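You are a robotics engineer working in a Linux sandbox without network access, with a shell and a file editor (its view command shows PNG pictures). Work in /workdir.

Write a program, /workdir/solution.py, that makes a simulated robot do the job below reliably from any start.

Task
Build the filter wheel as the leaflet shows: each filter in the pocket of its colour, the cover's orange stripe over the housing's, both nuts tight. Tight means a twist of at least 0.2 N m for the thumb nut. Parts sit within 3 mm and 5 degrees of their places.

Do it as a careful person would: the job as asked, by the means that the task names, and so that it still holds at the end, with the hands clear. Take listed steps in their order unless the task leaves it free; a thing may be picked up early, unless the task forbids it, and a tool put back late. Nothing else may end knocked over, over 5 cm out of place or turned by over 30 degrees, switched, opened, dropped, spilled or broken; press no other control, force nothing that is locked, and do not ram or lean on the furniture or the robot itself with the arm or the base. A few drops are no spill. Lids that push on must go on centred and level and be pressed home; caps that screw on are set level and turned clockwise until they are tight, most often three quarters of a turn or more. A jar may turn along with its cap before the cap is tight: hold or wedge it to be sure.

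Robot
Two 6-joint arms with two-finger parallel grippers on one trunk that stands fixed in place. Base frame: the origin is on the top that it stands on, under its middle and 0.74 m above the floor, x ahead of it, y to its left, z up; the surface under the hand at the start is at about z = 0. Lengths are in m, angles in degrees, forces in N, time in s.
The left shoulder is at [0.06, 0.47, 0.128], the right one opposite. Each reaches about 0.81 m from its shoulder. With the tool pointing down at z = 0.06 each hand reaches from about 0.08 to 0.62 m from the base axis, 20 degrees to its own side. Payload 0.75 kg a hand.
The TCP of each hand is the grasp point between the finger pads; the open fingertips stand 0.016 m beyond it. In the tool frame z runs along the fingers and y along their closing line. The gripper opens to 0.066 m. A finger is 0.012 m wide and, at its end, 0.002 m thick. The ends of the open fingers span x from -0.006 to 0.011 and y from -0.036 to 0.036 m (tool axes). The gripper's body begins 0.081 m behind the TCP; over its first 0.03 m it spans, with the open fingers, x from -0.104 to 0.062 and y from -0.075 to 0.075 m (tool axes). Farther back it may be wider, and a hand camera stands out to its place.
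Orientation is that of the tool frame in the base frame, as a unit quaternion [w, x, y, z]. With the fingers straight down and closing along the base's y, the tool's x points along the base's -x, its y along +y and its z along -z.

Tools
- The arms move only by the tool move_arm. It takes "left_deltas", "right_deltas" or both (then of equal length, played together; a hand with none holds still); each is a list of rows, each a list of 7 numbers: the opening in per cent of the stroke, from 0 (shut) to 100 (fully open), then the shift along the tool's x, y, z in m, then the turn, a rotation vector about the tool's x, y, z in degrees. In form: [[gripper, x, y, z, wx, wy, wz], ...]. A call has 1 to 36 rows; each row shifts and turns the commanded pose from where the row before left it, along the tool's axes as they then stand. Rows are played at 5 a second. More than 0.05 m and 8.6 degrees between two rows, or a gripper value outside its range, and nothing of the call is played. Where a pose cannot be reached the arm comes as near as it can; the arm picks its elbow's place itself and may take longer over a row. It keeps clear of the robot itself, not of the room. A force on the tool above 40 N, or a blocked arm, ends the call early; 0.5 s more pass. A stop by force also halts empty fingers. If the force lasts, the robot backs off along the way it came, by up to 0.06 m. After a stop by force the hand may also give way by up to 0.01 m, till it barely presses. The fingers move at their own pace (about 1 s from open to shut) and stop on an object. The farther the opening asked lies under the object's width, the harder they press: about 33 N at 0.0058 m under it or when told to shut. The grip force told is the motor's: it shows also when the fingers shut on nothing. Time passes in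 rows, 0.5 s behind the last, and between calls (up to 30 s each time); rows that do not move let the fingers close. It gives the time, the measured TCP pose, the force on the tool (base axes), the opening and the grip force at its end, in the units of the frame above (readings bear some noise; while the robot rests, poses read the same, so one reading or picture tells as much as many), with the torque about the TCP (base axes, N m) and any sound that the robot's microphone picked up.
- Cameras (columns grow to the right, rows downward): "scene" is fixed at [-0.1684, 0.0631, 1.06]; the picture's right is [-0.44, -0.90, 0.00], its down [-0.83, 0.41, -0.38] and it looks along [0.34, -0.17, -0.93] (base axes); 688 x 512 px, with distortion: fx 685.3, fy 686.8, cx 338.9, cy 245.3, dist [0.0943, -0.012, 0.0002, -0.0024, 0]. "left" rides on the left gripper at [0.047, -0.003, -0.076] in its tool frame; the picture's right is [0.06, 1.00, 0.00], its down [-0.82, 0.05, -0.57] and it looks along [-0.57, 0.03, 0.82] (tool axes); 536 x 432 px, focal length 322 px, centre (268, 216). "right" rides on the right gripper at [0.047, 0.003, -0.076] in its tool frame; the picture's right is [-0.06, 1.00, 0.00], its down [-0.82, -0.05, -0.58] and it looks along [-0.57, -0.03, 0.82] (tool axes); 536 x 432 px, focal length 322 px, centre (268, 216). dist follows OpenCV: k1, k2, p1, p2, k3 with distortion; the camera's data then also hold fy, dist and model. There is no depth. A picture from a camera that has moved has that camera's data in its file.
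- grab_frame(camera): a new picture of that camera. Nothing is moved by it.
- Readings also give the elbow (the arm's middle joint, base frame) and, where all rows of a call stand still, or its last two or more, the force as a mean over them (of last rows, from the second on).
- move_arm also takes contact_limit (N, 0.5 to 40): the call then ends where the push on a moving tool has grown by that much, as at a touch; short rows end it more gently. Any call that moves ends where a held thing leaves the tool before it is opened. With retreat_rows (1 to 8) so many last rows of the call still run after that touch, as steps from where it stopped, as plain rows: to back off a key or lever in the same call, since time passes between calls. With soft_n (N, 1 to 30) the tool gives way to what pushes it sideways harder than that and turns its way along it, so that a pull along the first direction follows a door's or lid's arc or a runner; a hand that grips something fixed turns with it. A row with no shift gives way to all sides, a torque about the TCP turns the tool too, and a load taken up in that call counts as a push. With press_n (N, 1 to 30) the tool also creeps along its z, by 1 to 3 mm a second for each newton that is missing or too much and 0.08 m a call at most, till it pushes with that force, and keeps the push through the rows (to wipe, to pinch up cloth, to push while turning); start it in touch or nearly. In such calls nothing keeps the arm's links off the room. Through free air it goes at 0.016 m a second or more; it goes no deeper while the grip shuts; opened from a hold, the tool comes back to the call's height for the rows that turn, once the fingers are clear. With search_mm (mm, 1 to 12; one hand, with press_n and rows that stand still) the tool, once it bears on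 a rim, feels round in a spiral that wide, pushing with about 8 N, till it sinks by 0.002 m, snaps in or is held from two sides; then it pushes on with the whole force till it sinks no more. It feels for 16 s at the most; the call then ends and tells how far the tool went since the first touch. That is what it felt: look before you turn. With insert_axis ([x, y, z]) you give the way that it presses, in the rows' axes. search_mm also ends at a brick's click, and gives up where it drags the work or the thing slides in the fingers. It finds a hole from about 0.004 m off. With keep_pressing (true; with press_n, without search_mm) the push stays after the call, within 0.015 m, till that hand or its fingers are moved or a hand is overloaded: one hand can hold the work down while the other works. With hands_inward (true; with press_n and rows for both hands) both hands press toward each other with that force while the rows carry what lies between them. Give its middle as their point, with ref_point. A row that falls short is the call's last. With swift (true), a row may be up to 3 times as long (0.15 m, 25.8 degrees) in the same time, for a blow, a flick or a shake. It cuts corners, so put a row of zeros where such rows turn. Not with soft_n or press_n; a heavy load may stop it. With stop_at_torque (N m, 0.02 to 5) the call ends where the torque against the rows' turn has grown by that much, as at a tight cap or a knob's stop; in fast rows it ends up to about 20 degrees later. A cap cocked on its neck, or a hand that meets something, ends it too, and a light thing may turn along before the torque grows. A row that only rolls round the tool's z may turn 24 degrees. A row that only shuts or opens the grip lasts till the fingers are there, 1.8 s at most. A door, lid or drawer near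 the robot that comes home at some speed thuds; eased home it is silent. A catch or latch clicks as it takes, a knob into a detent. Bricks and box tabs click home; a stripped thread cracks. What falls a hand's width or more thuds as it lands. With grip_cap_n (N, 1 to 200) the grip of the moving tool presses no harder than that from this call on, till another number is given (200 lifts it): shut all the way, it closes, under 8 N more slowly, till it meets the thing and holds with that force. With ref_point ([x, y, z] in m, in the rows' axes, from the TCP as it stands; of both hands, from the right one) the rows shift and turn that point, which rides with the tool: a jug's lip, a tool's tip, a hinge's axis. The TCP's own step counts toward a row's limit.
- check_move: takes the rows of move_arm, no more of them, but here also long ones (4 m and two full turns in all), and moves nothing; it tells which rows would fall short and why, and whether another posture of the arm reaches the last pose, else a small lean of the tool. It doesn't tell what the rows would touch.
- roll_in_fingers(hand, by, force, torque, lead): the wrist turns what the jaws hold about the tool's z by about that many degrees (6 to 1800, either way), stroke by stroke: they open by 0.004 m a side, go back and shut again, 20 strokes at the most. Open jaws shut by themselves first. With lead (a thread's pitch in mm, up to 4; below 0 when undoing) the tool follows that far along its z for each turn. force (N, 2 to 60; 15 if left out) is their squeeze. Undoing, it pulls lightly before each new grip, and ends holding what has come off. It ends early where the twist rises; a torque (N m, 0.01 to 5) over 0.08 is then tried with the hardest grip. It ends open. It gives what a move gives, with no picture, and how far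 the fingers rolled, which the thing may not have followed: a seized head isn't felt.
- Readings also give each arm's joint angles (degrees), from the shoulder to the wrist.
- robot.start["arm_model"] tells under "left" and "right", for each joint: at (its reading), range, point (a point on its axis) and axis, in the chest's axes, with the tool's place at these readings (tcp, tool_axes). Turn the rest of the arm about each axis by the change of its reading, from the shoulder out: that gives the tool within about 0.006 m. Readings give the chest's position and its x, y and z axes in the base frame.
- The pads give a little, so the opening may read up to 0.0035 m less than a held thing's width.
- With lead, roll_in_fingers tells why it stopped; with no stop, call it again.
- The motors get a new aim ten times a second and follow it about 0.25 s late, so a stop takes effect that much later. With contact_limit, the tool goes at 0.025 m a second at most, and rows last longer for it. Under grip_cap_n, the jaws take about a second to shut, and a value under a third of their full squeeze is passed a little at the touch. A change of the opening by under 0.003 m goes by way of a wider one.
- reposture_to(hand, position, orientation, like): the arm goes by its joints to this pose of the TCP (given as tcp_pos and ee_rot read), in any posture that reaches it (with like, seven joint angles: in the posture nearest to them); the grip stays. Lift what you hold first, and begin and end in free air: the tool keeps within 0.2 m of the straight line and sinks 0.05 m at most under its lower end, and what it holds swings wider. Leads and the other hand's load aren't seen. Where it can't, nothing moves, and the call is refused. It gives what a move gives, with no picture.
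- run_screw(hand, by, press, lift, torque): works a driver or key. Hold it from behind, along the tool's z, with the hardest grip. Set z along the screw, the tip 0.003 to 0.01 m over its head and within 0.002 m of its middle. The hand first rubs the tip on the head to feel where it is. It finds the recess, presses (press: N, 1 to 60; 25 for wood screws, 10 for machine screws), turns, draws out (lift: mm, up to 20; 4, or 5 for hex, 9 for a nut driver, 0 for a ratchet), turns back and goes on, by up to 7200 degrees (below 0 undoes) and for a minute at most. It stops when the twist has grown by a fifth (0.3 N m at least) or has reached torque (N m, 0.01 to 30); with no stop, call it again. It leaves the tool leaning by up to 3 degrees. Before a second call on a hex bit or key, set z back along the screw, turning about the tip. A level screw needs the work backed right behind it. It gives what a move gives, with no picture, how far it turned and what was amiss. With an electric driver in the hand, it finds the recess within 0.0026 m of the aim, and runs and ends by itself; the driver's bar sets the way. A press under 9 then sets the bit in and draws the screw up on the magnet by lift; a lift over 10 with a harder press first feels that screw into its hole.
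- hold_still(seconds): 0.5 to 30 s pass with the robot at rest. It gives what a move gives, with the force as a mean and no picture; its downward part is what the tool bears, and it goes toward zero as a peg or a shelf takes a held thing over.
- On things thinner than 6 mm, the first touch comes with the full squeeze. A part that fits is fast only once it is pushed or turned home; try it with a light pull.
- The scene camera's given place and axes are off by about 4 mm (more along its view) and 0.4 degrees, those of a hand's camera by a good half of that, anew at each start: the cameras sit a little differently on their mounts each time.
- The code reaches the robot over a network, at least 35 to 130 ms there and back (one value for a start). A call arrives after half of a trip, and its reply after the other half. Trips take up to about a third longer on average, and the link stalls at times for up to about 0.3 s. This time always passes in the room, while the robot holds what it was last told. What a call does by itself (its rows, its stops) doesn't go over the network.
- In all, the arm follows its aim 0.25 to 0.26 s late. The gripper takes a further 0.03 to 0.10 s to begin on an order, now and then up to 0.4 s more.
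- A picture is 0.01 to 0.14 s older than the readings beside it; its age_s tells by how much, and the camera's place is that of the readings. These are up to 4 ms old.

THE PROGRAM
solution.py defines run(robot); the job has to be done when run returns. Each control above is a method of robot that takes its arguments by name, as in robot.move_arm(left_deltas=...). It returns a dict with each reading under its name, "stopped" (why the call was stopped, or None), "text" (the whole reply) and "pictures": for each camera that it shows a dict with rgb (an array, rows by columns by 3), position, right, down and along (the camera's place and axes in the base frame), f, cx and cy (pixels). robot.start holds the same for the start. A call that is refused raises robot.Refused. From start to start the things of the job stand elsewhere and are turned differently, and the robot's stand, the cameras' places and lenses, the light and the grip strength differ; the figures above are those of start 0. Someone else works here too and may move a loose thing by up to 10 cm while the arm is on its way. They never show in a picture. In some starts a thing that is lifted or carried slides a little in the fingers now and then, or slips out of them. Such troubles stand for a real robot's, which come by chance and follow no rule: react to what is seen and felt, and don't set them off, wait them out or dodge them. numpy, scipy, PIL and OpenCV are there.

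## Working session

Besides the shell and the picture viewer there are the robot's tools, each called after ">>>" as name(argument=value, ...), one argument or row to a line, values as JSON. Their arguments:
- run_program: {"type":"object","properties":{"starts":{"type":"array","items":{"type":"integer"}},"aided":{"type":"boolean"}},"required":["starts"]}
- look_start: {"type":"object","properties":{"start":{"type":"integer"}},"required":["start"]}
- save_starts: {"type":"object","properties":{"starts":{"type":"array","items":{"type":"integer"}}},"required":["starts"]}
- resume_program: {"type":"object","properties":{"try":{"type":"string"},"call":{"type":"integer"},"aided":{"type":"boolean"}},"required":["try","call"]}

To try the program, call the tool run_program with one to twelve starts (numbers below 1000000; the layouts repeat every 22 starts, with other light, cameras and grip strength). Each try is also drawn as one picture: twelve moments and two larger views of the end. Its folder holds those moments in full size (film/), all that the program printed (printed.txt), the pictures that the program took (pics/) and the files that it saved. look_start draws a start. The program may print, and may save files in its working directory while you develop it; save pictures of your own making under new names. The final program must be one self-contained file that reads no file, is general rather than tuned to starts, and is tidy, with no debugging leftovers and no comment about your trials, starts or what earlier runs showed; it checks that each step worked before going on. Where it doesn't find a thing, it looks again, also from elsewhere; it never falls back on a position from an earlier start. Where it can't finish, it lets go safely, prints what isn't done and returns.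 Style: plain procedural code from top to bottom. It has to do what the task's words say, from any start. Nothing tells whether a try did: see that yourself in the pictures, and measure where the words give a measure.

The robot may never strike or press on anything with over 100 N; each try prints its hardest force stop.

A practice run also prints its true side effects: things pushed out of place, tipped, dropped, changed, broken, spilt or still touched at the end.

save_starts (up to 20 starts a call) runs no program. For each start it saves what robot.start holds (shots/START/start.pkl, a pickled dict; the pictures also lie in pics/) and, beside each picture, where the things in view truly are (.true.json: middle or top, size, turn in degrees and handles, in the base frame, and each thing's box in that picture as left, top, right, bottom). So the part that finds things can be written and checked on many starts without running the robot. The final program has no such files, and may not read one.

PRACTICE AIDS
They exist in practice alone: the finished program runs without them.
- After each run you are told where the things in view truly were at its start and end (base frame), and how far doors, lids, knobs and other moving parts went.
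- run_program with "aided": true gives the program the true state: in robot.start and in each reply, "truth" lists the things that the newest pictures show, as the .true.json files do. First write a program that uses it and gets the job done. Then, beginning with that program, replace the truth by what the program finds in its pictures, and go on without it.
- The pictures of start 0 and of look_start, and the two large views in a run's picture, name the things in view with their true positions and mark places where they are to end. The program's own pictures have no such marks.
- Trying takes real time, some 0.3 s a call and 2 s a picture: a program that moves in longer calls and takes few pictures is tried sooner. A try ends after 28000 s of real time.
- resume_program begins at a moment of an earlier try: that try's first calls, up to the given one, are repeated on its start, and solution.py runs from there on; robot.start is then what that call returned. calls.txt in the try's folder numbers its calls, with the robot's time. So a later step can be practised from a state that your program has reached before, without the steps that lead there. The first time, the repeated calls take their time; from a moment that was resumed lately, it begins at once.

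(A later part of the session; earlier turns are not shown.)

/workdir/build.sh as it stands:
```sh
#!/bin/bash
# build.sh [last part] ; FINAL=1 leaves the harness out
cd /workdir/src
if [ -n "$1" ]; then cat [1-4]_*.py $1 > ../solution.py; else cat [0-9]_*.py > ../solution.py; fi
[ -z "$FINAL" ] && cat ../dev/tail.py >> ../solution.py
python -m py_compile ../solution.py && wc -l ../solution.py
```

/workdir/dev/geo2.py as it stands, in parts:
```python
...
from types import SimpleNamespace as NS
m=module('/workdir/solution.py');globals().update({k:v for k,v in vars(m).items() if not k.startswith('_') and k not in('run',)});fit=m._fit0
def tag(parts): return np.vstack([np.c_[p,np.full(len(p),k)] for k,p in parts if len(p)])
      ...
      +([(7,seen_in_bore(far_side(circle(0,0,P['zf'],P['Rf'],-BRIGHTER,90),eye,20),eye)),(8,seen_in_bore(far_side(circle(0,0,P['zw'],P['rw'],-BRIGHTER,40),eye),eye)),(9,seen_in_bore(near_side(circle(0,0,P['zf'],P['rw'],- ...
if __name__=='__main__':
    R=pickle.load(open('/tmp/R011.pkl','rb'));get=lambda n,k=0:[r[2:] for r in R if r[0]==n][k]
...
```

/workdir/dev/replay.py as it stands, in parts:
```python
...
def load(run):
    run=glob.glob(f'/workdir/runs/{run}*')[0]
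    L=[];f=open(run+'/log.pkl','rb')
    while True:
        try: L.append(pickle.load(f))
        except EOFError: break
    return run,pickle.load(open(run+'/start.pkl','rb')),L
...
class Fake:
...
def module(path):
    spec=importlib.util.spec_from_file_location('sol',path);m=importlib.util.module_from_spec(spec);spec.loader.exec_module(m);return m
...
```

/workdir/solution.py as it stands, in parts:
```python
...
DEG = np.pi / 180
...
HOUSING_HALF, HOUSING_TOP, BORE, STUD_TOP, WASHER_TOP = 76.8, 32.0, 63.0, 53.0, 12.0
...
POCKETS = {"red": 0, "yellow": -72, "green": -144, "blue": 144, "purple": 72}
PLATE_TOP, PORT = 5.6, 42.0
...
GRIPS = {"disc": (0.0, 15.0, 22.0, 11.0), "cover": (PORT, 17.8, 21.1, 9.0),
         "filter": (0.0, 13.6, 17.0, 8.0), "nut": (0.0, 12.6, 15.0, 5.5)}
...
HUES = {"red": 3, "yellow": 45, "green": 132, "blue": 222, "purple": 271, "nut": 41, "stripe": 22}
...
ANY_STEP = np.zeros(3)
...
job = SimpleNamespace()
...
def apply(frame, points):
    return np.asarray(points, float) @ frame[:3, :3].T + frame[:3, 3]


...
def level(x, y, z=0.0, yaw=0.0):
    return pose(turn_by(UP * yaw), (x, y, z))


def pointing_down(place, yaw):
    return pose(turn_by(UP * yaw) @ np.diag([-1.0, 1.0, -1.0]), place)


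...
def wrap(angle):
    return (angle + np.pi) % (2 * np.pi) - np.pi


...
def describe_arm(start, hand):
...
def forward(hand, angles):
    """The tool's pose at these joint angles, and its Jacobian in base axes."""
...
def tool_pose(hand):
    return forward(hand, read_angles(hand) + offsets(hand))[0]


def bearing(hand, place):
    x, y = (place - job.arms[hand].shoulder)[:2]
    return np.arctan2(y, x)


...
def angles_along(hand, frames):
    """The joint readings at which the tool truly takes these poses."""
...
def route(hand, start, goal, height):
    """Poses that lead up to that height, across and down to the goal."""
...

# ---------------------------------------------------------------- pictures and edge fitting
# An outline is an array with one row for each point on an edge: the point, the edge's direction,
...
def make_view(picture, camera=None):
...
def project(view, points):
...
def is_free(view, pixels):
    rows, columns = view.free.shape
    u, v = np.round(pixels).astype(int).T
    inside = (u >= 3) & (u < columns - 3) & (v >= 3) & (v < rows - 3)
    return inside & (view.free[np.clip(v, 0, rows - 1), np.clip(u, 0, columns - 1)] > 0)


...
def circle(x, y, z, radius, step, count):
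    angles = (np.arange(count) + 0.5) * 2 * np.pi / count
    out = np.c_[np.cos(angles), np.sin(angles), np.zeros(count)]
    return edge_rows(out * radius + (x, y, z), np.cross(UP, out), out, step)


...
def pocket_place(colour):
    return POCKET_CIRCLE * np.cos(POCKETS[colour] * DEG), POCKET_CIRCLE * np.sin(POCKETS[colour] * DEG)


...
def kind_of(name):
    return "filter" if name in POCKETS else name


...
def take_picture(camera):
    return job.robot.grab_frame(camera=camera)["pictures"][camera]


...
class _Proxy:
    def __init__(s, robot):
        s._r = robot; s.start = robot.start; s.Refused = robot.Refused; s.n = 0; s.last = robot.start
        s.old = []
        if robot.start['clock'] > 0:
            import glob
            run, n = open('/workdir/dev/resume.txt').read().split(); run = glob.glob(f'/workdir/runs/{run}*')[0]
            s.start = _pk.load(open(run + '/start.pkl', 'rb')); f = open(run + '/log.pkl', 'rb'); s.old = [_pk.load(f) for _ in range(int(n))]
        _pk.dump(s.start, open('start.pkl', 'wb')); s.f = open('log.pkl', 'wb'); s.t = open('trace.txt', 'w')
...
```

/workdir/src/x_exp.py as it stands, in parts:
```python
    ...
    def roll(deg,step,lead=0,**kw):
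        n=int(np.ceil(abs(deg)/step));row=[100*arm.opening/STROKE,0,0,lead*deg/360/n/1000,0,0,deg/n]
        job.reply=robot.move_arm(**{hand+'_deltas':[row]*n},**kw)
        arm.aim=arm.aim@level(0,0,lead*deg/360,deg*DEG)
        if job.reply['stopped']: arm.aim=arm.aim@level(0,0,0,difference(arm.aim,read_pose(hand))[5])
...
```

>>> save_starts(
  starts=[1200,1201,1202,1203,1204,1205,1206,1207,1208,1209,1210,1211,1212,1213,1214,1215,1216,1217,1218,1219],
)

```text
shots/1200: start.pkl, pics/000_scene.true.json, pics/000_right.true.json, pics/000_left.true.json
shots/1201: start.pkl, pics/000_scene.true.json, pics/000_right.true.json, pics/000_left.true.json
shots/1202: start.pkl, pics/000_scene.true.json, pics/000_right.true.json, pics/000_left.true.json
shots/1203: start.pkl, pics/000_scene.true.json, pics/000_right.true.json, pics/000_left.true.json
shots/1204: start.pkl, pics/000_scene.true.json, pics/000_right.true.json, pics/000_left.true.json
shots/1205: start.pkl, pics/000_scene.true.json, pics/000_right.true.json, pics/000_left.true.json
shots/1206: start.pkl, pics/000_scene.true.json, pics/000_right.true.json, pics/000_left.true.json
shots/1207: start.pkl, pics/000_scene.true.json, pics/000_right.true.json, pics/000_left.true.json
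shots/1208: start.pkl, pics/000_scene.true.json, pics/000_right.true.json, pics/000_left.true.json
shots/1209: start.pkl, pics/000_scene.true.json, pics/000_right.true.json, pics/000_left.true.json
shots/1210: start.pkl, pics/000_scene.true.json, pics/000_right.true.json, pics/000_left.true.json
shots/1211: start.pkl, pics/000_scene.true.json, pics/000_right.true.json, pics/000_left.true.json
shots/1212: start.pkl, pics/000_scene.true.json, pics/000_right.true.json, pics/000_left.true.json
shots/1213: start.pkl, pics/000_scene.true.json, pics/000_right.true.json, pics/000_left.true.json
shots/1214: start.pkl, pics/000_scene.true.json, pics/000_right.true.json, pics/000_left.true.json
shots/1215: start.pkl, pics/000_scene.true.json, pics/000_right.true.json, pics/000_left.true.json
shots/1216: start.pkl, pics/000_scene.true.json, pics/000_right.true.json, pics/000_left.true.json
shots/1217: start.pkl, pics/000_scene.true.json, pics/000_right.true.json, pics/000_left.true.json
shots/1218: start.pkl, pics/000_scene.true.json, pics/000_right.true.json, pics/000_left.true.json
shots/1219: start.pkl, pics/000_scene.true.json, pics/000_right.true.json, pics/000_left.true.json
```

```bash
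cd /workdir; cat > dev/data.py <<'E'
"""collects the views of the scan runs, with the truth of their layouts"""
import sys,glob,pickle,json,numpy as np
sys.path.insert(0,'/workdir/dev');from replay import *
def truths():
    T={}
    for d in glob.glob('/workdir/shots/*'):
        s=int(d.split('/')[-1])%22
        for f in glob.glob(d+'/pics/*.true.json'):
            for t in json.load(open(f))['things']:
                n=t['name'].replace(' filter','').replace('filter ','').replace('thumb ','').replace('clear ','')
                p=np.array([t['centre'][0]*1000,t['centre'][1]*1000,(t['yaw']+90+180)%360-180])
                L=T.setdefault(s,{}).setdefault(n,[])
                if all(np.linalg.norm(q[:2]-p[:2])>10 for q in L): L.append(p)
    return T
if __name__=='__main__':
    V=[]
    for r in sorted(glob.glob('/workdir/runs/01[56]_start*')):
        run,start,L=load(r.split('/')[-1]);m=module(run+'/solution.py');s=int(r.split('start')[-1])
        look0=m.look
        def look(h):
            v=look0(h);V.append((s,h,vars(v)));return v
        m.look=look
        m.run(Fake(start,L,10**9))
        for n,kw,rep in L:
            if n=='grab_frame' and kw['camera']=='scene': V.append((s,'scene',vars(m.make_view(rep['pictures']['scene']))))
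    for d in sorted(glob.glob('/workdir/shots/*')):
        s=int(d.split('/')[-1]);st=pickle.load(open(d+'/start.pkl','rb'));V.append((s,'shot',vars(m.make_view(st['pictures']['scene']))))
        c=V[-1][2]['camera']
        if c[2,2]>-.85: print(s,c[:3,3].round(),c[:3,2].round(2))
    for v in V: v[2]['image']=v[2]['image'].astype(np.uint8)
    pickle.dump((V,truths()),open('/workdir/dev/views.pkl','wb'));print(len(V),[v[0] for v in V if v[1]=='scene' and v[2]['camera'][2,2]>-.85])
E
python dev/data.py; grep -h -c "False\|>" runs/01[56]_start*/trace.txt | tr '\n' ' '; grep -h "False\|>" runs/01[56]_start*/trace.txt | cut -c1-300 | head; cat runs/015_start1110/calls.txt | head -8 | cut -c1-200
```

```text
calls 27 clock 61.8 cpu 1.2
calls 27 clock 59.8 cpu 2.0
calls 27 clock 61.1 cpu 2.9
calls 27 clock 61.2 cpu 3.7
calls 27 clock 62.3 cpu 4.5
calls 27 clock 58.8 cpu 5.3
calls 27 clock 60.6 cpu 6.1
calls 27 clock 60.8 cpu 6.9
calls 27 clock 60.9 cpu 7.8
calls 27 clock 61.4 cpu 8.7
calls 27 clock 57.6 cpu 9.5
calls 27 clock 59.6 cpu 10.3
calls 27 clock 60.1 cpu 11.2
calls 27 clock 60.5 cpu 12.0
calls 27 clock 58.4 cpu 12.9
calls 27 clock 61.0 cpu 13.8
calls 27 clock 61.2 cpu 14.6
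calls 27 clock 60.3 cpu 15.3
calls 27 clock 61.7 cpu 16.1
calls 27 clock 62.7 cpu 17.0
calls 27 clock 57.8 cpu 17.8
calls 27 clock 59.2 cpu 18.7
1210 [-326.  888.  912.] [ 0.33 -0.71 -0.62]
240 [1100, 1112, 1117]
0 0 0 0 0 0 0 0 0 0 0 0 0 0 0 0 0 0 0 0 0 0 1 2.3 s move_arm
2 4.5 s move_arm
3 4.5 s grab_frame
4 4.6 s grab_frame
5 4.8 s grab_frame
6 7.6 s move_arm
7 7.7 s grab_frame
8 10.5 s move_arm
```

```bash
cd /workdir; cat > src/5_find.py <<'E'
# ---------------------------------------------------------------- finding parts anywhere in a picture

CELL = 1.5
GROUND = np.dstack(np.mgrid[-90:600:CELL, -540:540:CELL])


def top_view(view, height):
    """The picture as a map of the plane at that height, in colours relative to the table's grey."""
    points = np.dstack([GROUND, np.full(GROUND.shape[:2], height)])
    pixels = np.float32(project(view, points))
    sight = points - view.camera[:3, 3]
    slant = np.linalg.norm(sight[..., :2], axis=2) / -sight[..., 2]
    shown = (cv2.remap(view.free, pixels, None, cv2.INTER_NEAREST) > 0) & (slant < 2.6)
    image = cv2.remap(view.image, pixels, None, cv2.INTER_LINEAR, borderMode=cv2.BORDER_REPLICATE)
    samples = np.vstack([image[shown & (GROUND[..., 0] < 450)], view.image[0, :1]])
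    grey = np.median(samples[samples[:, 1] >= 0.7 * np.percentile(samples[:, 1], 90)], 0)
    image = np.float32(np.where(shown[..., None], image / np.maximum(grey, 1), 1))
    hue, saturation, value = cv2.split(cv2.cvtColor(image, cv2.COLOR_RGB2HSV))
    return SimpleNamespace(image=image, shown=shown, slant=slant, hue=hue, saturation=saturation, value=value)


def round_kernel(radius):
    steps = np.arange(-np.ceil(radius / CELL), np.ceil(radius / CELL) + 1) * CELL
    return np.uint8(np.hypot(*np.meshgrid(steps, steps)) <= radius)


def blobs(top, name, width):
    """The patches of this colour that are at least that wide, each as the cells it covers."""
    near = np.abs(wrap((top.hue - HUES[name]) * DEG)) < (11 if name in ("red", "stripe", "yellow", "nut") else 22) * DEG
    mask = np.uint8(near & (top.saturation > 0.27) & (top.value > 0.15))
    for outline in cv2.findContours(mask, cv2.RETR_EXTERNAL, cv2.CHAIN_APPROX_SIMPLE)[0]:
        if cv2.contourArea(outline) * CELL ** 2 < 1100:
            cv2.drawContours(mask, [outline], 0, 1, -1)
    count, labels = cv2.connectedComponents(cv2.morphologyEx(mask, cv2.MORPH_OPEN, round_kernel(width / 2)))
    return [np.nonzero(labels == index) for index in range(1, count)]


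def clutter(top, place, radius):
    """How much print or other pattern lies round a thing of that radius."""
    distance = np.linalg.norm(GROUND - place, axis=2)
    rough = cv2.morphologyEx(top.value, cv2.MORPH_GRADIENT, round_kernel(3)) > 0.2
    around = top.shown & (distance > radius + 14) & (distance < radius + 45)
    return rough[around].mean() if around.any() else 1.0


def knob_guesses(view, name):
    top, radius, guesses = top_view(view, 11), GRIPS[kind_of(name)][1], []
    for cells in blobs(top, name, 10):
        place = GROUND[cells].mean(0)
        size = len(cells[0]) * CELL ** 2 / (np.pi * radius ** 2 + 20 * radius * top.slant[cells].mean())
        guesses.append((place, size, clutter(top, place, radius), top.slant[cells].mean(), np.median(top.hue[cells]), np.median(top.saturation[cells])))
    return guesses
E
cat > dev/f1.py <<'E'
import sys,pickle,numpy as np,cv2,time;sys.path.insert(0,'/workdir/dev')
from replay import *;from types import SimpleNamespace as NS
m=module('/workdir/solution.py');V,T=pickle.load(open('/workdir/dev/views.pkl','rb'))
R=[]
for i,(s,tag,v) in enumerate(V):
    v=NS(**v);v.image=v.image.astype(np.float32)
    for n in ('red','yellow','green','blue','purple'):
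        for g in m.knob_guesses(v,n):
            tr=T[s%22][n]+(T[s%22]['nut'] if n=='yellow' else [])
            d=[np.linalg.norm(t[:2]-g[0]) for t in tr];k=int(np.argmin(d))
            dd=np.linalg.norm(T[s%22]['disc'][0][:2]-g[0])
            R.append((i,s,tag,n if k==0 else 'nut',d[k],dd,*g))
pickle.dump(R,open('/tmp/R.pkl','wb'))
E
./build.sh; time python dev/f1.py; python - <<'E'
import pickle,numpy as np
np.set_printoptions(precision=2,suppress=True,linewidth=200)
R=pickle.load(open('/tmp/R.pkl','rb'))
P=lambda a:np.percentile(a,[0,1,5,50,95,99,100]) if len(a) else None
for tags in (('scene','shot'),('left','right')):
    good=[r for r in R if r[2] in tags and r[4]<38];bad=[r for r in R if r[2] in tags and r[4]>=38]
    print(tags,len(good),len(bad));print(' err',P([r[4] for r in good]));print(' size',P([r[7] for r in good]));print(' clutter',P([r[8] for r in good]),'far',P([r[8] for r in good if r[6][0]>380]))
    lf=[r for r in bad if r[5]>75 and r[6][0]>380];print(' leaflet',len(lf),'x',P([r[6][0] for r in lf]),'size',P([r[7] for r in lf]),'clutter',P([r[8] for r in lf]))
    ds=[r for r in bad if r[5]<=75];print(' disc',len(ds),P([r[7] for r in ds]))
    ot=[r for r in bad if r[5]>75 and r[6][0]<=380 and .4<r[7]<1.7];print(' other',len(ot))
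    for r in ot[:14]: print('   ',r[:4],r[6],np.array(r[7:]))
E
```

```text
764 ../solution.pyTraceback (most recent call last):
  File "/workdir/dev/f1.py", line 3, in <module>
    m=module('/workdir/solution.py');V,T=pickle.load(open('/workdir/dev/views.pkl','rb'))
  File "/workdir/dev/replay.py", line 43, in module
    spec=importlib.util.spec_from_file_location('sol',path);m=importlib.util.module_from_spec(spec);spec.loader.exec_module(m);return m
                                                                                                    ~~~~~~~~~~~~~~~~~~~~~~~^^^
  File "<frozen importlib._bootstrap_external>", line 1023, in exec_module
  File "<frozen importlib._bootstrap>", line 488, in _call_with_frames_removed
  File "/workdir/solution.py", line 760, in <module>
    _run0 = run
            ^^^
NameError: name 'run' is not defined

real	0m0.444s
user	0m0.368s
sys	0m0.100s
Traceback (most recent call last):
  File "<stdin>", line 3, in <module>
FileNotFoundError: [Errno 2] No such file or directory: '/tmp/R.pkl'
```

```bash
cd /workdir; cat > dev/f1s.py <<'E'
import pickle,numpy as np
np.set_printoptions(precision=2,suppress=True,linewidth=200)
R=pickle.load(open('/tmp/R.pkl','rb'))
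P=lambda a:np.percentile(a,[0,1,5,50,95,99,100]) if len(a) else None
for tags in (('scene','shot'),('left','right')):
    good=[r for r in R if r[2] in tags and r[4]<38];bad=[r for r in R if r[2] in tags and r[4]>=38]
    print(tags,len(good),len(bad));print(' err',P([r[4] for r in good]));print(' size',P([r[7] for r in good]));print(' clutter',P([r[8] for r in good]),'far',P([r[8] for r in good if r[6][0]>380]))
    lf=[r for r in bad if r[5]>75 and r[6][0]>380];print(' leaflet',len(lf),'x',P([r[6][0] for r in lf]),'size',P([r[7] for r in lf]),'clutter',P([r[8] for r in lf]))
    ds=[r for r in bad if r[5]<=75];print(' disc',len(ds),P([r[7] for r in ds]))
    ot=[r for r in bad if r[5]>75 and r[6][0]<=380 and .4<r[7]<1.7];print(' other',len(ot))
    for r in ot[:14]: print('   ',r[:4],r[6],np.array(r[7:]))
E
printf 'def run(robot):\n    pass\n' > src/9_run.py; ./build.sh; time python dev/f1.py; python dev/f1s.py
```

```text
766 ../solution.py
('scene', 'shot') 434 498
 err [ 0.78  1.23  2.39  7.55 16.83 20.89 21.77]
 size [0.21 0.33 0.86 1.04 1.24 1.29 1.36]
 clutter [0.   0.   0.   0.01 0.12 0.16 0.29] far [0.   0.   0.   0.02 0.12 0.24 0.29]
 leaflet 190 x [396.15 437.98 477.59 556.5  595.53 596.73 596.73] size [0.06 0.07 0.14 0.34 0.49 0.74 1.54] clutter [0.06 0.09 0.15 0.31 0.47 0.49 0.56]
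 disc 83 [1.2  1.32 1.39 1.51 1.66 1.69 1.69]
 other 51
    (26, 1102, 'scene', 'blue') [ -66.19 -138.75] [  0.42   0.07   0.39 230.68   0.3 ]
    (35, 1103, 'scene', 'blue') [ -78.06 -405.71] [  0.59   0.18   0.5  230.17   0.32]
    (44, 1104, 'scene', 'blue') [-72.68 394.36] [  1.03   0.09   0.25 230.27   0.29]
    (44, 1104, 'scene', 'blue') [-74.44 531.09] [  0.79   0.08   0.36 228.91   0.32]
    (44, 1104, 'scene', 'blue') [ 343.65 -534.59] [  0.49   0.15   0.7  229.04   0.32]
    (53, 1105, 'scene', 'blue') [ -75.74 -532.75] [  0.62   0.08   0.59 229.45   0.3 ]
    (62, 1106, 'scene', 'blue') [ -79.06 -533.26] [  0.51   0.08   0.52 231.11   0.31]
    (62, 1106, 'scene', 'blue') [ -85.82 -334.8 ] [  0.44   0.18   0.38 235.97   0.3 ]
    (62, 1106, 'scene', 'blue') [ -81.68 -175.1 ] [  1.18   0.41   0.27 230.79   0.32]
    (71, 1107, 'scene', 'blue') [-74.32  34.1 ] [  1.69   0.15   0.19 231.35   0.29]
    (71, 1107, 'scene', 'blue') [-73.35 305.71] [  1.28   0.07   0.06 230.67   0.3 ]
    (143, 1115, 'scene', 'blue') [-77.57 -80.84] [  1.02   0.12   0.24 231.48   0.29]
    (143, 1115, 'scene', 'blue') [-77.22  73.16] [  1.18   0.11   0.16 232.42   0.29]
    (143, 1115, 'scene', 'blue') [-78.22 144.92] [  0.94   0.08   0.17 232.64   0.29]
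('left', 'right') 286 228
 err [ 0.96  2.    3.44 15.47 32.61 37.1  37.23]
 size [0.1  0.16 0.4  1.01 1.14 1.2  1.24]
 clutter [0.   0.   0.   0.   0.14 0.18 0.24] far [0.   0.   0.   0.   0.11 0.12 0.12]
 leaflet 103 x [391.83 408.23 474.19 563.04 595.66 596.59 596.73] size [0.05 0.07 0.11 0.41 0.65 0.67 1.19] clutter [0.06 0.08 0.13 0.32 0.48 0.53 0.55]
 disc 107 [1.19 1.19 1.25 1.42 1.55 1.59 1.6 ]
 other 15
    (14, 1101, 'right', 'yellow') [ 300.96 -401.28] [ 0.44  0.    1.05 45.96  0.79]
    (28, 1103, 'left', 'green') [198.28 316.87] [  0.92   0.     0.68 132.31   0.6 ]
    (43, 1104, 'right', 'yellow') [55.43 54.19] [ 0.7   0.    1.03 45.97  0.87]
    (43, 1104, 'right', 'blue') [ 143.5  -153.87] [  1.1    0.01   0.34 222.76   0.65]
    (60, 1106, 'right', 'green') [125.08 162.9 ] [  0.86   0.     0.89 131.52   0.61]
    (61, 1106, 'right', 'nut') [128.59 -98.79] [ 1.05  0.04  0.51 46.07  0.86]
    (61, 1106, 'right', 'nut') [187.13 -89.98] [ 0.81  0.08  0.49 40.67  0.76]
    (83, 1109, 'left', 'blue') [ 110.51 -170.15] [  0.99   0.     0.92 223.86   0.64]
    (114, 1112, 'right', 'red') [ 107.92 -131.61] [ 1.1   0.    0.34 23.48  0.15]
    (114, 1112, 'right', 'yellow') [ 111.24 -301.62] [ 1.07  0.07  0.68 43.19  0.71]
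    (114, 1112, 'right', 'blue') [ 51.3 -77.3] [  1.19   0.     0.53 222.58   0.63]
    (115, 1112, 'right', 'red') [ 105.32 -120.8 ] [1.18 0.   0.49 2.47 0.71]
    (115, 1112, 'right', 'yellow') [ 107.2  -303.19] [ 1.13  0.04  0.31 47.25  0.84]
    (141, 1115, 'right', 'green') [138.74 198.85] [  0.46   0.     0.99 133.98   0.67]
real	3m22.217s
user	3m14.891s
sys	0m20.713s
```

```bash
cd /workdir; cat > src/5_find.py <<'E'
# ---------------------------------------------------------------- finding parts anywhere in a picture

CELL, MAP_HEIGHT = 1.5, 11.0
GROUND = np.dstack(np.mgrid[-60:600:CELL, -540:540:CELL])


def top_view(view):
    """The picture as a map of the table, in colours relative to the table's grey."""
    points = np.dstack([GROUND, np.full(GROUND.shape[:2], MAP_HEIGHT)])
    pixels, sight = np.float32(project(view, points)), points - view.camera[:3, 3]
    slant = np.hypot(sight[..., 0], sight[..., 1]) / -sight[..., 2]
    shown = (cv2.remap(view.free, pixels, None, cv2.INTER_NEAREST) > 0) & (slant < 2.6)
    image = cv2.remap(view.image, pixels, None, cv2.INTER_LINEAR, borderMode=cv2.BORDER_REPLICATE)
    samples = np.vstack([image[shown & (GROUND[..., 0] < 450)][::7], view.image[0, :1]])
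    grey = np.maximum(np.median(samples[samples[:, 1] >= 0.7 * np.percentile(samples[:, 1], 90)], 0), 1)
    image = np.float32(np.where(shown[..., None], image / grey, 1))
    hue, saturation, value = cv2.split(cv2.cvtColor(image, cv2.COLOR_RGB2HSV))
    rough = cv2.morphologyEx(value, cv2.MORPH_GRADIENT, round_kernel(3)) > 0.2
    return SimpleNamespace(shown=shown, slant=slant, grey=grey, hue=hue, saturation=saturation * (value > 0.15),
                           value=value, rough=rough)


def round_kernel(radius, hole=-1):
    steps = np.arange(-13, 14) * CELL
    distance = np.hypot(*np.meshgrid(steps, steps))
    return np.uint8((distance <= radius) & (distance > hole))


def has_hue(top, name, tolerance):
    return np.abs((top.hue - HUES[name] + 180) % 360 - 180) < tolerance


def patches(top, name, width):
    """The patches of this colour that are at least that wide, each as the cells it covers."""
    mask = np.uint8(has_hue(top, name, 11 if HUES[name] < 90 else 22) & (top.saturation > 0.27))
    for outline in cv2.findContours(mask, cv2.RETR_EXTERNAL, cv2.CHAIN_APPROX_SIMPLE)[0]:
        if cv2.contourArea(outline) * CELL ** 2 < 1500:
            cv2.drawContours(mask, [outline], 0, 1, -1)
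    count, labels = cv2.connectedComponents(cv2.morphologyEx(mask, cv2.MORPH_OPEN, round_kernel(width / 2)))
    return [np.nonzero(labels == index) for index in range(1, count)]


def clutter(top, place):
    """How much print or other pattern lies round this place."""
    distance = np.hypot(GROUND[..., 0] - place[0], GROUND[..., 1] - place[1])
    around = top.shown & (distance > 28) & (distance < 58)
    return top.rough[around].mean() if around.any() else 1.0


def brightness(view, top, frame, points):
    """The brightness at these points of a part, where they show, relative to the table's."""
    pixels = project(view, apply(frame, points))
    u, v = np.round(pixels[is_free(view, pixels)]).astype(int).T
    return (view.image[v, u] / top.grey).mean(1) if len(u) > len(pixels) / 3 else np.full(1, np.nan)


def knob_guesses(view, top, name):
    guesses = []
    for cells in patches(top, name, 10):
        place = GROUND[cells].mean(0)
        size = len(cells[0]) * CELL ** 2 / (560 + 270 * top.slant[cells].mean())
        if not 0.5 < size < 1.5: continue
        best=min((np.mean(brightness(view, top, level(*place+o), circle(0,0,15,1.2,ANY_STEP,6)[:,:3])) for o in np.mgrid[-3:4:1.5,-3:4:1.5].reshape(2,-1).T))
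        ring=np.median(brightness(view, top, level(*place), circle(0,0,15,8,ANY_STEP,16)[:,:3]))
        guesses.append((place, size, clutter(top, place), top.slant[cells].mean(), np.median(top.hue[cells]), np.median(top.saturation[cells]), best/ring))
    return guesses


def disc_guesses(top):
    ring, inside = (np.float32(kernel) / kernel.sum() for kernel in (round_kernel(19, 14.5), round_kernel(11)))
    answers = {}
    for colour in POCKETS:
        strength = np.float32(np.minimum(top.saturation, 0.3) * has_hue(top, colour, 18)) / 0.3
        answers[colour] = np.sqrt(np.maximum(cv2.filter2D(strength, -1, ring - inside), 0))
    best = (0, None)
    for yaw in np.arange(0, 360, 4) * DEG:
        score = sum(np.roll(answers[colour], -np.round(apply(level(0, 0, 0, yaw), (*pocket_place(colour), 0))[:2] / CELL).astype(int), (0, 1))
                    for colour in POCKETS)
        if score.max() > best[0]:
            best = score.max(), level(*GROUND[np.unravel_index(score.argmax(), score.shape)], 0, yaw)
    return best


def stripe_guesses(view, top):
    eye, guesses = view.camera[:3, 3], []
    for cells in patches(top, "stripe", 3):
        points = GROUND[cells]
        along, across = np.linalg.eigh(np.cov(points.T) + np.eye(2))[1].T[::-1] if len(points) > 9 else np.eye(2)
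        if not 55 < np.ptp(points @ along) < 130:
            continue
        for inward in (across, -across):
            frames = []
            for height in (HOUSING_TOP, PLATE_TOP):
                middle = eye[:2] + (points.mean(0) - eye[:2]) * (eye[2] - height) / (eye[2] - MAP_HEIGHT)
                frames.append(level(*middle + 71.8 * inward, 0, np.arctan2(inward[1], inward[0])))
            wall = brightness(view, top, frames[0], circle(0, 0, HOUSING_TOP, 58, ANY_STEP, 40)[:, :3])
            port = brightness(view, top, frames[1], circle(PORT, 0, 18, 14.5, ANY_STEP, 20)[:, :3])
            guesses.append((frames, np.ptp(points @ along), len(points)*CELL**2/np.ptp(points @ along), np.percentile(wall, 20), np.percentile(wall, 85), np.median(port), clutter(top, points.mean(0))))
    return guesses
E
cat > dev/f1.py <<'E'
import sys,pickle,numpy as np,cv2,time;sys.path.insert(0,'/workdir/dev')
from replay import *;from types import SimpleNamespace as NS
from multiprocessing import Pool
cv2.setNumThreads(1)
m=module('/workdir/solution.py');V,T=pickle.load(open('/workdir/dev/views.pkl','rb'))
def one(i):
    s,tag,v=V[i];v=NS(**v);v.image=v.image.astype(np.float32);top=m.top_view(v)
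    return i,s,tag,{n:m.knob_guesses(v,top,n) for n in ('red','yellow','green','blue','purple')},m.disc_guesses(top),m.stripe_guesses(v,top)
pickle.dump((Pool(2).map(one,range(len(V))),T),open('/tmp/R.pkl','wb'))
E
cat > dev/f1s.py <<'E'
import pickle,numpy as np
np.set_printoptions(precision=2,suppress=True,linewidth=200)
R,T=pickle.load(open('/tmp/R.pkl','rb'))
P=lambda a:np.nanpercentile(a,[0,1,5,50,95,99,100]) if len(a) else None
yaw=lambda f:np.degrees(np.arctan2(-f[0,1],f[1,1]));w=lambda a:abs((a+180)%360-180)
K={'good':[],'nut':[],'yellow':[]};D=[[],[]];S={'h':[],'c':[],'x':[]}
for i,s,tag,kn,di,st in R:
    t=T[s%22];tol=25 if tag in('scene','shot') else 60
    for n in kn:
        for g in kn[n]:
            tr=t[n]+(t['nut'] if n=='yellow' else []);d=[np.linalg.norm(q[:2]-g[0]) for q in tr];k=int(np.argmin(d))
            if d[k]<tol and not(g[5]<.2 and np.linalg.norm(t['disc'][0][:2]-g[0])<100):
                K['good'].append(g[1:])
                if n=='yellow' and (tol==25 or sorted(d)[1]>70): K['nut' if k else 'yellow'].append(g[1:])
                if g[0][0]>380 and g[2]>.1 or g[5]<.36: print('hard',i,s,tag,n,g[0],np.array(g[1:]))
            elif g[5]>.3 and g[1]>.55: print('false',i,s,tag,n,g[0],np.array(g[1:]))
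    if di[1] is not None: D[int(np.linalg.norm(di[1][:2,3]-t['disc'][0][:2])<tol and w(yaw(di[1])-t['disc'][0][2])<12)].append((di[0],tag in('scene',)))
    for fr,*f in st:
        if 190<fr[0][0,3]<320 and -80<fr[0][1,3]<110 and abs(yaw(fr[0]))<15: S['h'].append(f)
        elif np.linalg.norm(fr[1][:2,3]-t['cover'][0][:2])<tol and w(yaw(fr[1])-t['cover'][0][2])<12: S['c'].append(f)
        else: S['x'].append(f+[fr[1][0,3],i])
for k in K: print(k,len(K[k]),[P(np.array(K[k])[:,j]) for j in (0,3,5)])
print('disc wrong',P([d[0] for d in D[0]]),'right',P([d[0] for d in D[1]]),'scene',P([d[0] for d in D[1] if d[1]]),sum(d[1] for d in D[1]))
for k in S:
    print(k,len(S[k]))
    for j,n in enumerate('len width wall20 wall85 port clutter'.split()): print('  ',n,P(np.array(S[k])[:,j]))
print(np.array([f for f in S['x'] if f[4]<.5 or f[3]<.55])[:30])
E
./build.sh; time python dev/f1.py; python dev/f1s.py
```

```text
813 ../solution.py
false 1 1100 left yellow [531.31   5.66] [ 0.6   0.44  1.2  37.61  0.57  0.68]
false 4 1100 right red [ 533.   -155.91] [0.6  0.35 0.92 1.97 0.59 1.01]
false 4 1100 right yellow [ 560.07 -202.78] [ 0.67  0.26  0.96 38.28  0.59  0.68]
false 5 1100 right red [ 563.91 -201.02] [0.67 0.12 1.29 2.2  0.56 1.  ]
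false 5 1100 right yellow [560.3  -81.01] [ 0.6   0.2   1.24 37.86  0.57  0.69]
hard 37 1104 left yellow [458.72 306.34] [ 0.68  0.1   1.14 40.29  0.7   0.43]
false 41 1104 right red [573.62  73.04] [0.58 0.32 1.4  2.43 0.55 0.98]
false 41 1104 right yellow [584.08  29.28] [ 0.55  0.3   1.39 37.72  0.56  0.87]
false 44 1104 scene blue [ 492.05 -535.02] [  0.73   0.09   0.76 229.48   0.31   1.  ]
hard 52 1105 right yellow [ 118.15 -255.64] [ 1.12  0.    0.24 42.46  0.3   1.  ]
hard 73 1108 left purple [402.91  -4.75] [  1.11   0.12   0.84 268.34   0.54   0.92]
false 80 1108 scene blue [-56.77 264.94] [  1.5    0.1    0.25 230.83   0.31   0.9 ]
false 95 1110 right yellow [580.01  23.37] [ 0.58  0.51  1.38 37.42  0.56  0.62]
hard 97 1110 right blue [  85.71 -290.13] [  1.12   0.     0.36 219.38   0.07   1.  ]
false 100 1111 left yellow [563.2  -7.1] [ 0.57  0.43  1.32 37.98  0.58  0.7 ]
false 103 1111 right red [ 566.52 -144.48] [0.67 0.16 1.04 1.98 0.58 1.  ]
false 103 1111 right yellow [ 586.57 -193.57] [ 0.64  0.17  1.05 38.22  0.6   0.85]
false 104 1111 right yellow [576.21  70.33] [ 0.56  0.49  1.42 37.98  0.57  0.75]
false 107 1111 scene yellow [568.96  55.27] [ 0.65  0.22  0.5  37.78  0.59  0.74]
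false 109 1112 left yellow [583.79  31.13] [ 0.56  0.45  1.34 36.59  0.56  0.76]
false 112 1112 right yellow [ 544.48 -151.8 ] [ 0.64  0.33  0.97 36.77  0.6   0.79]
false 113 1112 right red [ 501.09 -158.12] [0.58 0.2  1.08 1.27 0.57 0.98]
hard 114 1112 right red [ 107.92 -131.61] [ 1.13  0.    0.34 23.65  0.15  1.  ]
false 126 1114 left yellow [580.56 185.96] [ 0.56  0.45  1.05 37.84  0.57  0.59]
hard 138 1115 left green [192.54 172.43] [  0.89   0.     0.25 133.63   0.26   0.78]
hard 142 1115 right red [  77.96 -255.08] [1.11 0.01 0.38 2.38 0.32 0.86]
false 148 1116 right yellow [585.92 -88.83] [ 0.59  0.33  1.17 38.88  0.6   0.68]
false 149 1116 right red [ 567.74 -101.72] [0.64 0.2  1.27 2.34 0.58 1.01]
false 149 1116 right yellow [ 575.15 -152.52] [ 0.68  0.27  1.31 38.46  0.58  0.71]
false 154 1117 left yellow [545.27 -32.03] [ 0.57  0.42  1.27 37.86  0.56  0.7 ]
false 158 1117 right yellow [561.21   1.76] [ 0.6   0.48  1.31 37.85  0.59  0.63]
hard 165 1118 left purple [148.88 124.62] [  1.09   0.     0.42 264.37   0.1    1.  ]
hard 176 1119 right purple [381.43 -29.35] [  1.1    0.12   0.73 269.65   0.48   1.06]
hard 204 1201 shot green [398.88 322.31] [  0.9    0.04   0.42 126.4    0.36   1.11]
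false 207 1204 shot blue [ -54.27 -372.66] [  1.44   0.14   0.17 229.74   0.31   0.97]
false 207 1204 shot blue [ -54.05 -294.46] [  0.73   0.12   0.13 230.02   0.31   0.96]
false 207 1204 shot blue [-54.74 303.32] [  1.46   0.2    0.35 231.43   0.31   0.82]
false 208 1205 shot yellow [529.47 112.72] [ 0.7   0.26  0.85 37.94  0.58  0.73]
hard 210 1207 shot purple [395.05 -30.99] [  1.06   0.29   0.4  269.98   0.43   1.04]
false 219 1216 shot blue [-56.42  47.89] [  1.3    0.17   0.04 229.66   0.3    0.91]
hard 221 1218 shot purple [419.62  -2.25] [  1.12   0.12   0.55 271.16   0.45   1.05]
false 222 1219 shot blue [-57.91 147.26] [  0.99   0.1    0.25 227.18   0.33   0.89]
false 227 17 shot yellow [551.2  112.09] [ 0.74  0.18  0.86 38.11  0.6   0.69]
hard 229 19 shot purple [385.6  -14.15] [  1.04   0.12   0.49 271.13   0.45   1.03]
false 234 4 shot blue [ 168.17 -535.02] [  0.75   0.12   0.74 230.59   0.3    0.98]
false 234 4 shot blue [ 407.55 -534.92] [  0.89   0.17   0.83 230.36   0.31   0.99]
good 705 [array([0.51, 0.55, 0.79, 1.07, 1.26, 1.31, 1.41]), array([  1.97,   2.21,   2.53,  46.24, 271.01, 271.75, 272.11]), array([0.05, 0.13, 0.2 , 1.02, 1.09, 1.11, 1.19])]
nut 192 [array([0.51, 0.53, 0.71, 0.93, 1.06, 1.08, 1.12]), array([39.3 , 39.64, 39.86, 41.01, 46.74, 51.58, 52.22]), array([0.05, 0.08, 0.15, 0.33, 0.5 , 0.64, 0.76])]
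yellow 105 [array([0.54, 0.6 , 0.75, 1.23, 1.32, 1.4 , 1.41]), array([42.46, 42.91, 43.56, 45.69, 47.68, 47.99, 48.18]), array([0.62, 0.79, 0.95, 1.04, 1.1 , 1.11, 1.19])]
disc wrong [0.58 0.64 0.7  0.97 1.21 1.38 1.45] right [1.06 1.12 1.29 3.95 4.42 4.48 4.6 ] scene [3.64 3.68 3.82 4.18 4.47 4.48 4.48] 22
h 145
   len [ 57.01  66.22  93.    96.05 100.74 103.82 110.55]
   width [ 7.79  8.63  9.34 12.9  18.23 22.98 24.96]
   wall20 [0.03 0.03 0.03 0.06 0.25 0.29 0.29]
   wall85 [0.17 0.17 0.19 0.3  0.42 0.48 0.54]
   port [0.07 0.08 0.18 0.27 0.33 0.35 0.42]
   clutter [0.11 0.11 0.12 0.16 0.25 0.31 0.43]
c 84
   len [55.82 62.43 76.5  93.2  95.87 96.67 97.35]
   width [ 8.92  8.98  9.37 11.45 13.27 14.32 14.71]
   wall20 [0.19 0.28 0.4  0.47 0.5  0.51 0.51]
   wall85 [0.48 0.48 0.49 0.84 0.94 1.01 1.03]
   port [0.11 0.12 0.18 0.22 0.46 0.76 0.9 ]
   clutter [0.06 0.07 0.08 0.1  0.16 0.19 0.2 ]
x 631
   len [ 55.01  55.65  57.48  65.8   99.01 101.71 110.55]
   width [ 5.42  5.73  6.26  9.68 16.19 18.5  24.96]
   wall20 [0.2  0.25 0.3  0.84 1.14 1.18 1.35]
   wall85 [0.8  0.87 0.96 1.11 1.31 1.37 1.4 ]
   port [0.24 0.26 0.34 1.   1.26 1.3  1.4 ]
   clutter [0.06 0.08 0.1  0.22 0.4  0.45 0.47]
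[[ 96.06  10.     0.5    1.05   0.44   0.16  84.95   2.  ]
 [110.55  24.71   0.2    0.98   0.26   0.43  97.8    8.  ]
 [ 72.05   8.93   0.6    1.21   0.24   0.22 456.83  14.  ]
 [ 70.24   7.75   0.3    1.06   0.28   0.3  471.31  14.  ]
 [ 88.82   8.99   0.96   1.08   0.25   0.1  309.92  22.  ]
 [ 90.59  10.98   0.26   1.06   0.29   0.12 325.95  23.  ]
 [ 94.96  13.51   0.35   1.03   0.36   0.14 326.78  26.  ]
 [ 81.19   7.95   0.29   1.12   0.25   0.31 503.69  32.  ]
 [ 66.63   8.75   0.33   1.17   0.33   0.31 635.35  46.  ]
 [ 65.74   9.55   0.49   1.19   0.43   0.33 644.62  55.  ]
 [ 63.72   9.5    1.17   1.22   0.4    0.38 653.91  64.  ]
 [ 63.01   9.5    0.65   1.24   0.26   0.3  451.88  73.  ]
 [ 97.83   9.82   0.47   1.03   0.45   0.15  68.21 101.  ]
 [ 63.78  11.43   0.35   1.13   0.31   0.16 271.21 109.  ]
 [ 67.5    8.9    0.53   1.22   0.38   0.29 584.78 109.  ]
 [ 99.09   9.58   0.59   1.05   0.45   0.17  63.06 110.  ]
 [ 85.55   9.84   0.26   0.91   0.25   0.12 253.34 113.  ]
 [102.47  20.77   0.29   0.99   0.27   0.28  94.22 116.  ]
 [ 94.2   10.56   0.21   1.07   0.26   0.1  294.37 116.  ]
 [ 67.92   9.87   0.44   1.08   0.31   0.24 594.34 118.  ]
 [ 97.55   9.62   0.46   1.02   0.45   0.15  72.08 119.  ]
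 [ 62.22   9.29   0.49   1.05   0.49   0.22 442.5  122.  ]
 [ 79.24   9.34   0.78   1.35   0.26   0.3  509.09 122.  ]
 [ 76.5    7.5    0.36   1.32   0.27   0.34 524.59 122.  ]
 [ 94.91  10.38   0.36   0.91   0.47   0.11  95.85 123.  ]
 [ 96.01  14.34   0.63   1.03   0.5    0.15  86.25 125.  ]
 [ 96.34   9.2    0.49   1.09   0.46   0.18  82.43 128.  ]
 [ 66.44   9.62   0.9    1.1    0.48   0.14  77.47 129.  ]
 [ 97.77  10.49   0.34   0.88   0.24   0.18 103.29 132.  ]
 [ 96.17  10.01   0.52   1.05   0.45   0.15  74.74 155.  ]]
real	1m43.547s
user	3m7.795s
sys	0m5.959s
```

```bash
cd /workdir; grep -E "turn|more|shut|back|down|>" runs/014_start0/trace.txt | tail -42 | cut -c1-230; python - <<'E'
import sys;sys.path.insert(0,'dev')
from replay import *
m=module('solution.py');run,start,L=load('014')
m.job.reply=start;m.job.arms={h:m.describe_arm(start,h) for h in m.HANDS};m.job.errors=np.zeros(15)
print(start['arm_model']['left']['range'])
for p in ((105,353,50),(60,200,50),(200,400,50),(300,300,50),(250,0,60),(300,-50,60),(20,100,50)):
    g=m.pointing_down(p,m.bearing('left',np.array(p)));a=m.angles_along('left',m.route('left',m.tool_pose('left'),g,100))[-1]
    print(p,a/m.DEG,m.forward('left',a-m.BACK_OFF)[0][:3,3]-p)
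E
```

```text
[47] down True [ 0.34  0.66 -0.34] [-0.24  0.18  0.  ] [0.4, 1.2, 8.0]
[90] down 202.2 [ 0.53 -0.39 -9.78] tilt 0.7 q6 29.9 lag 0.0 [1.6, -3.9, 6.6] [0.19, 0.13, -0.01] op 24.9 aim dz -1.9
[93] back 205.7 [ -1.6    1.83 -11.96] tilt 0.7 q6 149.5 lag -0.5 [0.3, -2.5, 3.7] [0.22, 0.11, 0.03] op 35.6 aim dz 0.6
[95] shut 207.1 [  0.86   1.82 -12.39] tilt 0.7 q6 149.7 lag -0.1 [3.3, -5.7, 4.6] [0.21, 0.08, 0.01] op 24.6 aim dz 1.0
[96] turn 211.5 [  0.87  -2.27 -12.61] tilt 0.5 q6 -0.0 lag 0.3 [-0.1, 0.9, -0.5] [-0.36, -0.19, -0.01] op 24.3 aim dz 0.8
[97] turn 215.1 [ -0.84   1.3  -13.  ] tilt 0.5 q6 -149.6 lag 0.7 [0.8, -0.2, -0.4] [-0.5, 0.04, 0.03] op 24.3 aim dz 0.7
[99] back 220.0 [ -2.47   2.48 -13.7 ] tilt 0.8 q6 149.5 lag -0.6 [0.7, -2.9, 1.6] [0.13, 0.09, 0.02] op 36.5 aim dz 1.4
[101] shut 221.3 [  1.1    2.68 -13.6 ] tilt 0.7 q6 149.7 lag -0.0 [1.9, -2.9, 3.6] [0.16, 0.03, 0.02] op 24.4 aim dz 1.2
[102] turn 225.2 [  1.1   -3.05 -13.91] tilt 0.5 q6 0.3 lag 0.5 [4.2, -9.2, -0.9] [0.17, -0.12, 0.02] op 24.7 aim dz 1.1
[103] turn 228.8 [ -1.71   1.85 -14.04] tilt 0.8 q6 -149.5 lag 0.5 [2.7, -7.6, 3.0] [-0.07, 0.01, 0.09] op 24.7 aim dz 0.9
[105] back 233.9 [ -1.59   2.99 -14.4 ] tilt 0.9 q6 149.2 lag -0.4 [0.2, 0.5, -0.2] [-0.26, -0.11, -0.03] op 35.5 aim dz 1.2
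[107] shut 235.2 [  1.32   3.57 -14.4 ] tilt 0.9 q6 149.5 lag 0.2 [1.5, 0.0, 1.3] [-0.09, -0.05, 0.0] op 24.7 aim dz 1.2
[108] turn 240.0 [  1.16  -3.73 -14.34] tilt 0.5 q6 0.4 lag 1.0 [2.9, -2.9, -0.1] [-0.44, 0.13, 0.1] op 24.7 aim dz 0.9
[109] turn 243.6 [ -1.92   2.51 -15.02] tilt 0.9 q6 -149.7 lag 0.7 [1.0, -4.2, 1.2] [-0.29, -0.09, 0.04] op 24.7 aim dz 0.9
[111] back 248.3 [ -2.3    2.92 -15.11] tilt 1.0 q6 149.0 lag -0.6 [0.5, -3.4, 1.9] [0.29, 0.01, 0.0] op 35.5 aim dz 1.1
[113] shut 249.6 [  1.55   3.94 -15.16] tilt 1.1 q6 149.4 lag 0.2 [-0.2, 4.4, -0.3] [-0.28, -0.09, -0.01] op 24.5 aim dz 1.2
[114] turn 254.7 [  1.39  -4.09 -15.51] tilt 0.6 q6 0.3 lag 0.9 [2.6, -8.4, -0.1] [-0.17, 0.08, 0.08] op 24.4 aim dz 1.0
[115] turn 258.5 [ -2.47   2.89 -15.82] tilt 1.1 q6 -150.2 lag 0.3 [0.2, -2.9, 2.9] [0.12, -0.13, -0.01] op 24.4 aim dz 1.0
[117] back 264.2 [ -1.7    3.79 -16.45] tilt 1.2 q6 150.1 lag -0.1 [0.5, 0.8, -0.9] [-0.26, 0.01, 0.04] op 35.5 aim dz 1.8
[119] shut 265.5 [  1.27   4.25 -16.39] tilt 1.1 q6 150.1 lag 0.4 [1.4, -1.3, 0.8] [0.04, -0.15, 0.0] op 24.9 aim dz 1.7
[120] turn 271.1 [  1.37  -4.14 -16.41] tilt 0.4 q6 0.6 lag 0.7 [3.6, -10.9, -0.9] [-0.2, -0.13, 0.02] op 24.6 aim dz 1.2
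[121] turn 274.6 [ -2.49   2.71 -16.58] tilt 1.1 q6 -149.3 lag 0.4 [-0.1, 0.1, 0.5] [-0.32, -0.15, 0.0] op 24.6 aim dz 0.9
[123] back 279.4 [ -2.1    3.44 -16.9 ] tilt 1.2 q6 149.6 lag -0.5 [0.6, -1.1, -1.0] [-0.3, -0.09, -0.03] op 35.5 aim dz 1.1
[125] shut 280.6 [  1.13   4.   -16.95] tilt 1.1 q6 149.7 lag 0.3 [3.2, -5.3, 0.0] [0.21, -0.07, -0.04] op 24.3 aim dz 1.2
[126] turn 285.8 [  1.51  -4.03 -16.94] tilt 0.6 q6 0.4 lag 0.6 [3.0, -10.2, -1.7] [-0.27, -0.21, -0.05] op 24.3 aim dz 1.0
[127] turn 289.4 [ -2.52   2.41 -17.01] tilt 1.1 q6 -149.8 lag 0.4 [-0.3, -3.2, 0.3] [-0.06, -0.27, -0.04] op 24.3 aim dz 0.7
[129] back 294.3 [ -2.39   2.91 -17.23] tilt 1.2 q6 149.8 lag -0.3 [1.3, -4.7, -1.1] [-0.01, -0.07, -0.07] op 35.7 aim dz 0.7
[131] shut 295.6 [  1.23   4.33 -17.4 ] tilt 1.3 q6 150.5 lag 0.6 [1.8, -4.3, 0.4] [0.16, -0.08, 0.01] op 24.3 aim dz 0.6
[132] turn 300.7 [  1.46  -4.03 -16.99] tilt 0.6 q6 0.7 lag 0.6 [3.7, -11.3, -2.4] [-0.21, -0.13, -0.03] op 24.3 aim dz 0.3
[133] turn 304.7 [ -2.41   2.74 -17.28] tilt 1.2 q6 -149.2 lag 0.5 [2.0, -3.0, -0.4] [-0.4, -0.05, 0.04] op 24.3 aim dz -0.0
[135] back 309.4 [ -2.29   3.74 -17.59] tilt 1.3 q6 149.5 lag -0.4 [1.1, -5.3, -1.1] [-0.07, -0.04, -0.04] op 35.6 aim dz 0.2
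[137] shut 310.7 [  1.28   3.73 -17.61] tilt 1.1 q6 149.8 lag 0.3 [3.6, -7.4, 0.8] [0.27, 0.05, 0.03] op 24.5 aim dz 0.2
[138]    > move_arm stopped in row 14 (left hand): the torque grew by the amount asked; the commanded pose is now the measured one | clock: 316.3 / stopped in row 14 (left hand): the torque grew by the amount asked; the commanded 
[138] turn 316.3 [  1.87  -2.84 -17.83] tilt 0.2 q6 18.5 lag 0.0 [0.5, -2.2, 0.8] [-0.04, -0.08, -0.3] op 24.9 aim dz -0.1
[139] more 317.2 [  1.85  -2.82 -17.84] tilt 0.2 q6 18.3 lag 3.8 [-1.8, 2.5, 1.1] [-0.3, -0.19, 0.31] op 24.9 aim dz -0.1
[140] more 318.2 [  1.51  -2.73 -17.84] tilt 0.1 q6 14.8 lag 4.5 [-2.2, 2.5, -0.4] [-0.32, -0.16, 0.36] op 24.9 aim dz -0.1
[141] more 319.4 [  1.31  -2.72 -17.61] tilt 0.2 q6 10.9 lag 4.5 [-0.7, -1.2, 2.2] [0.24, 0.03, 0.4] op 25.0 aim dz -0.1
[142] more 320.3 [  1.23  -2.99 -17.61] tilt 0.2 q6 7.0 lag 4.5 [-0.6, -1.3, -0.1] [0.05, 0.18, 0.44] op 24.9 aim dz -0.1
[143] more 321.3 [  1.14  -3.14 -17.6 ] tilt 0.1 q6 2.5 lag 4.1 [-1.0, 2.2, 0.0] [-0.25, 0.0, 0.36] op 24.9 aim dz -0.1
[144] more 322.2 [  0.64  -3.2  -17.61] tilt 0.1 q6 -2.3 lag 3.3 [-1.6, -3.1, 3.6] [0.26, 0.1, 0.23] op 24.9 aim dz -0.1
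[145] more 323.2 [  0.52  -3.26 -17.56] tilt 0.2 q6 -6.0 lag 3.3 [-0.2, -0.4, -0.9] [-0.03, 0.09, 0.29] op 24.6 aim dz -0.2
[146] more 324.2 [  0.39  -3.32 -17.56] tilt 0.1 q6 -9.8 lag 3.7 [-1.6, 2.7, 0.0] [-0.17, 0.14, 0.29] op 24.5 aim dz -0.2
[[-175.0, 175.0], [-104.0, 70.0], [0.0, 0.0], [2.0, 178.0], [-175.0, 175.0], [-105.0, 126.0], [-175.0, 175.0]]
(105, 353, 50) [ 68.91 -36.7  157.67   0.    59.09  -0.06] [11.27 -7.26 18.02]
(60, 200, 50) [ 89.96  -5.19 132.66   0.    52.59  -0.05] [ 11.16 -11.82  24.87]
(200, 400, 50) [ 26.56 -28.32 152.98   0.    55.4   -0.06] [14.08  2.47 19.26]
(300, 300, 50) [ 35.3   -1.07 127.79   0.    53.34  -0.05] [16.31  2.88 26.23]
(250, 0, 60) [67.97 34.42 71.47  0.   74.16 -0.05] [18.79  0.56 39.08]
(300, -50, 60) [65.21 51.99 39.19  0.   88.88 -0.05] [18.86  5.2  42.76]
(20, 100, 50) [ 96.14  11.62 110.65   0.    57.78  -0.05] [ 12.65 -12.09  30.8 ]
```

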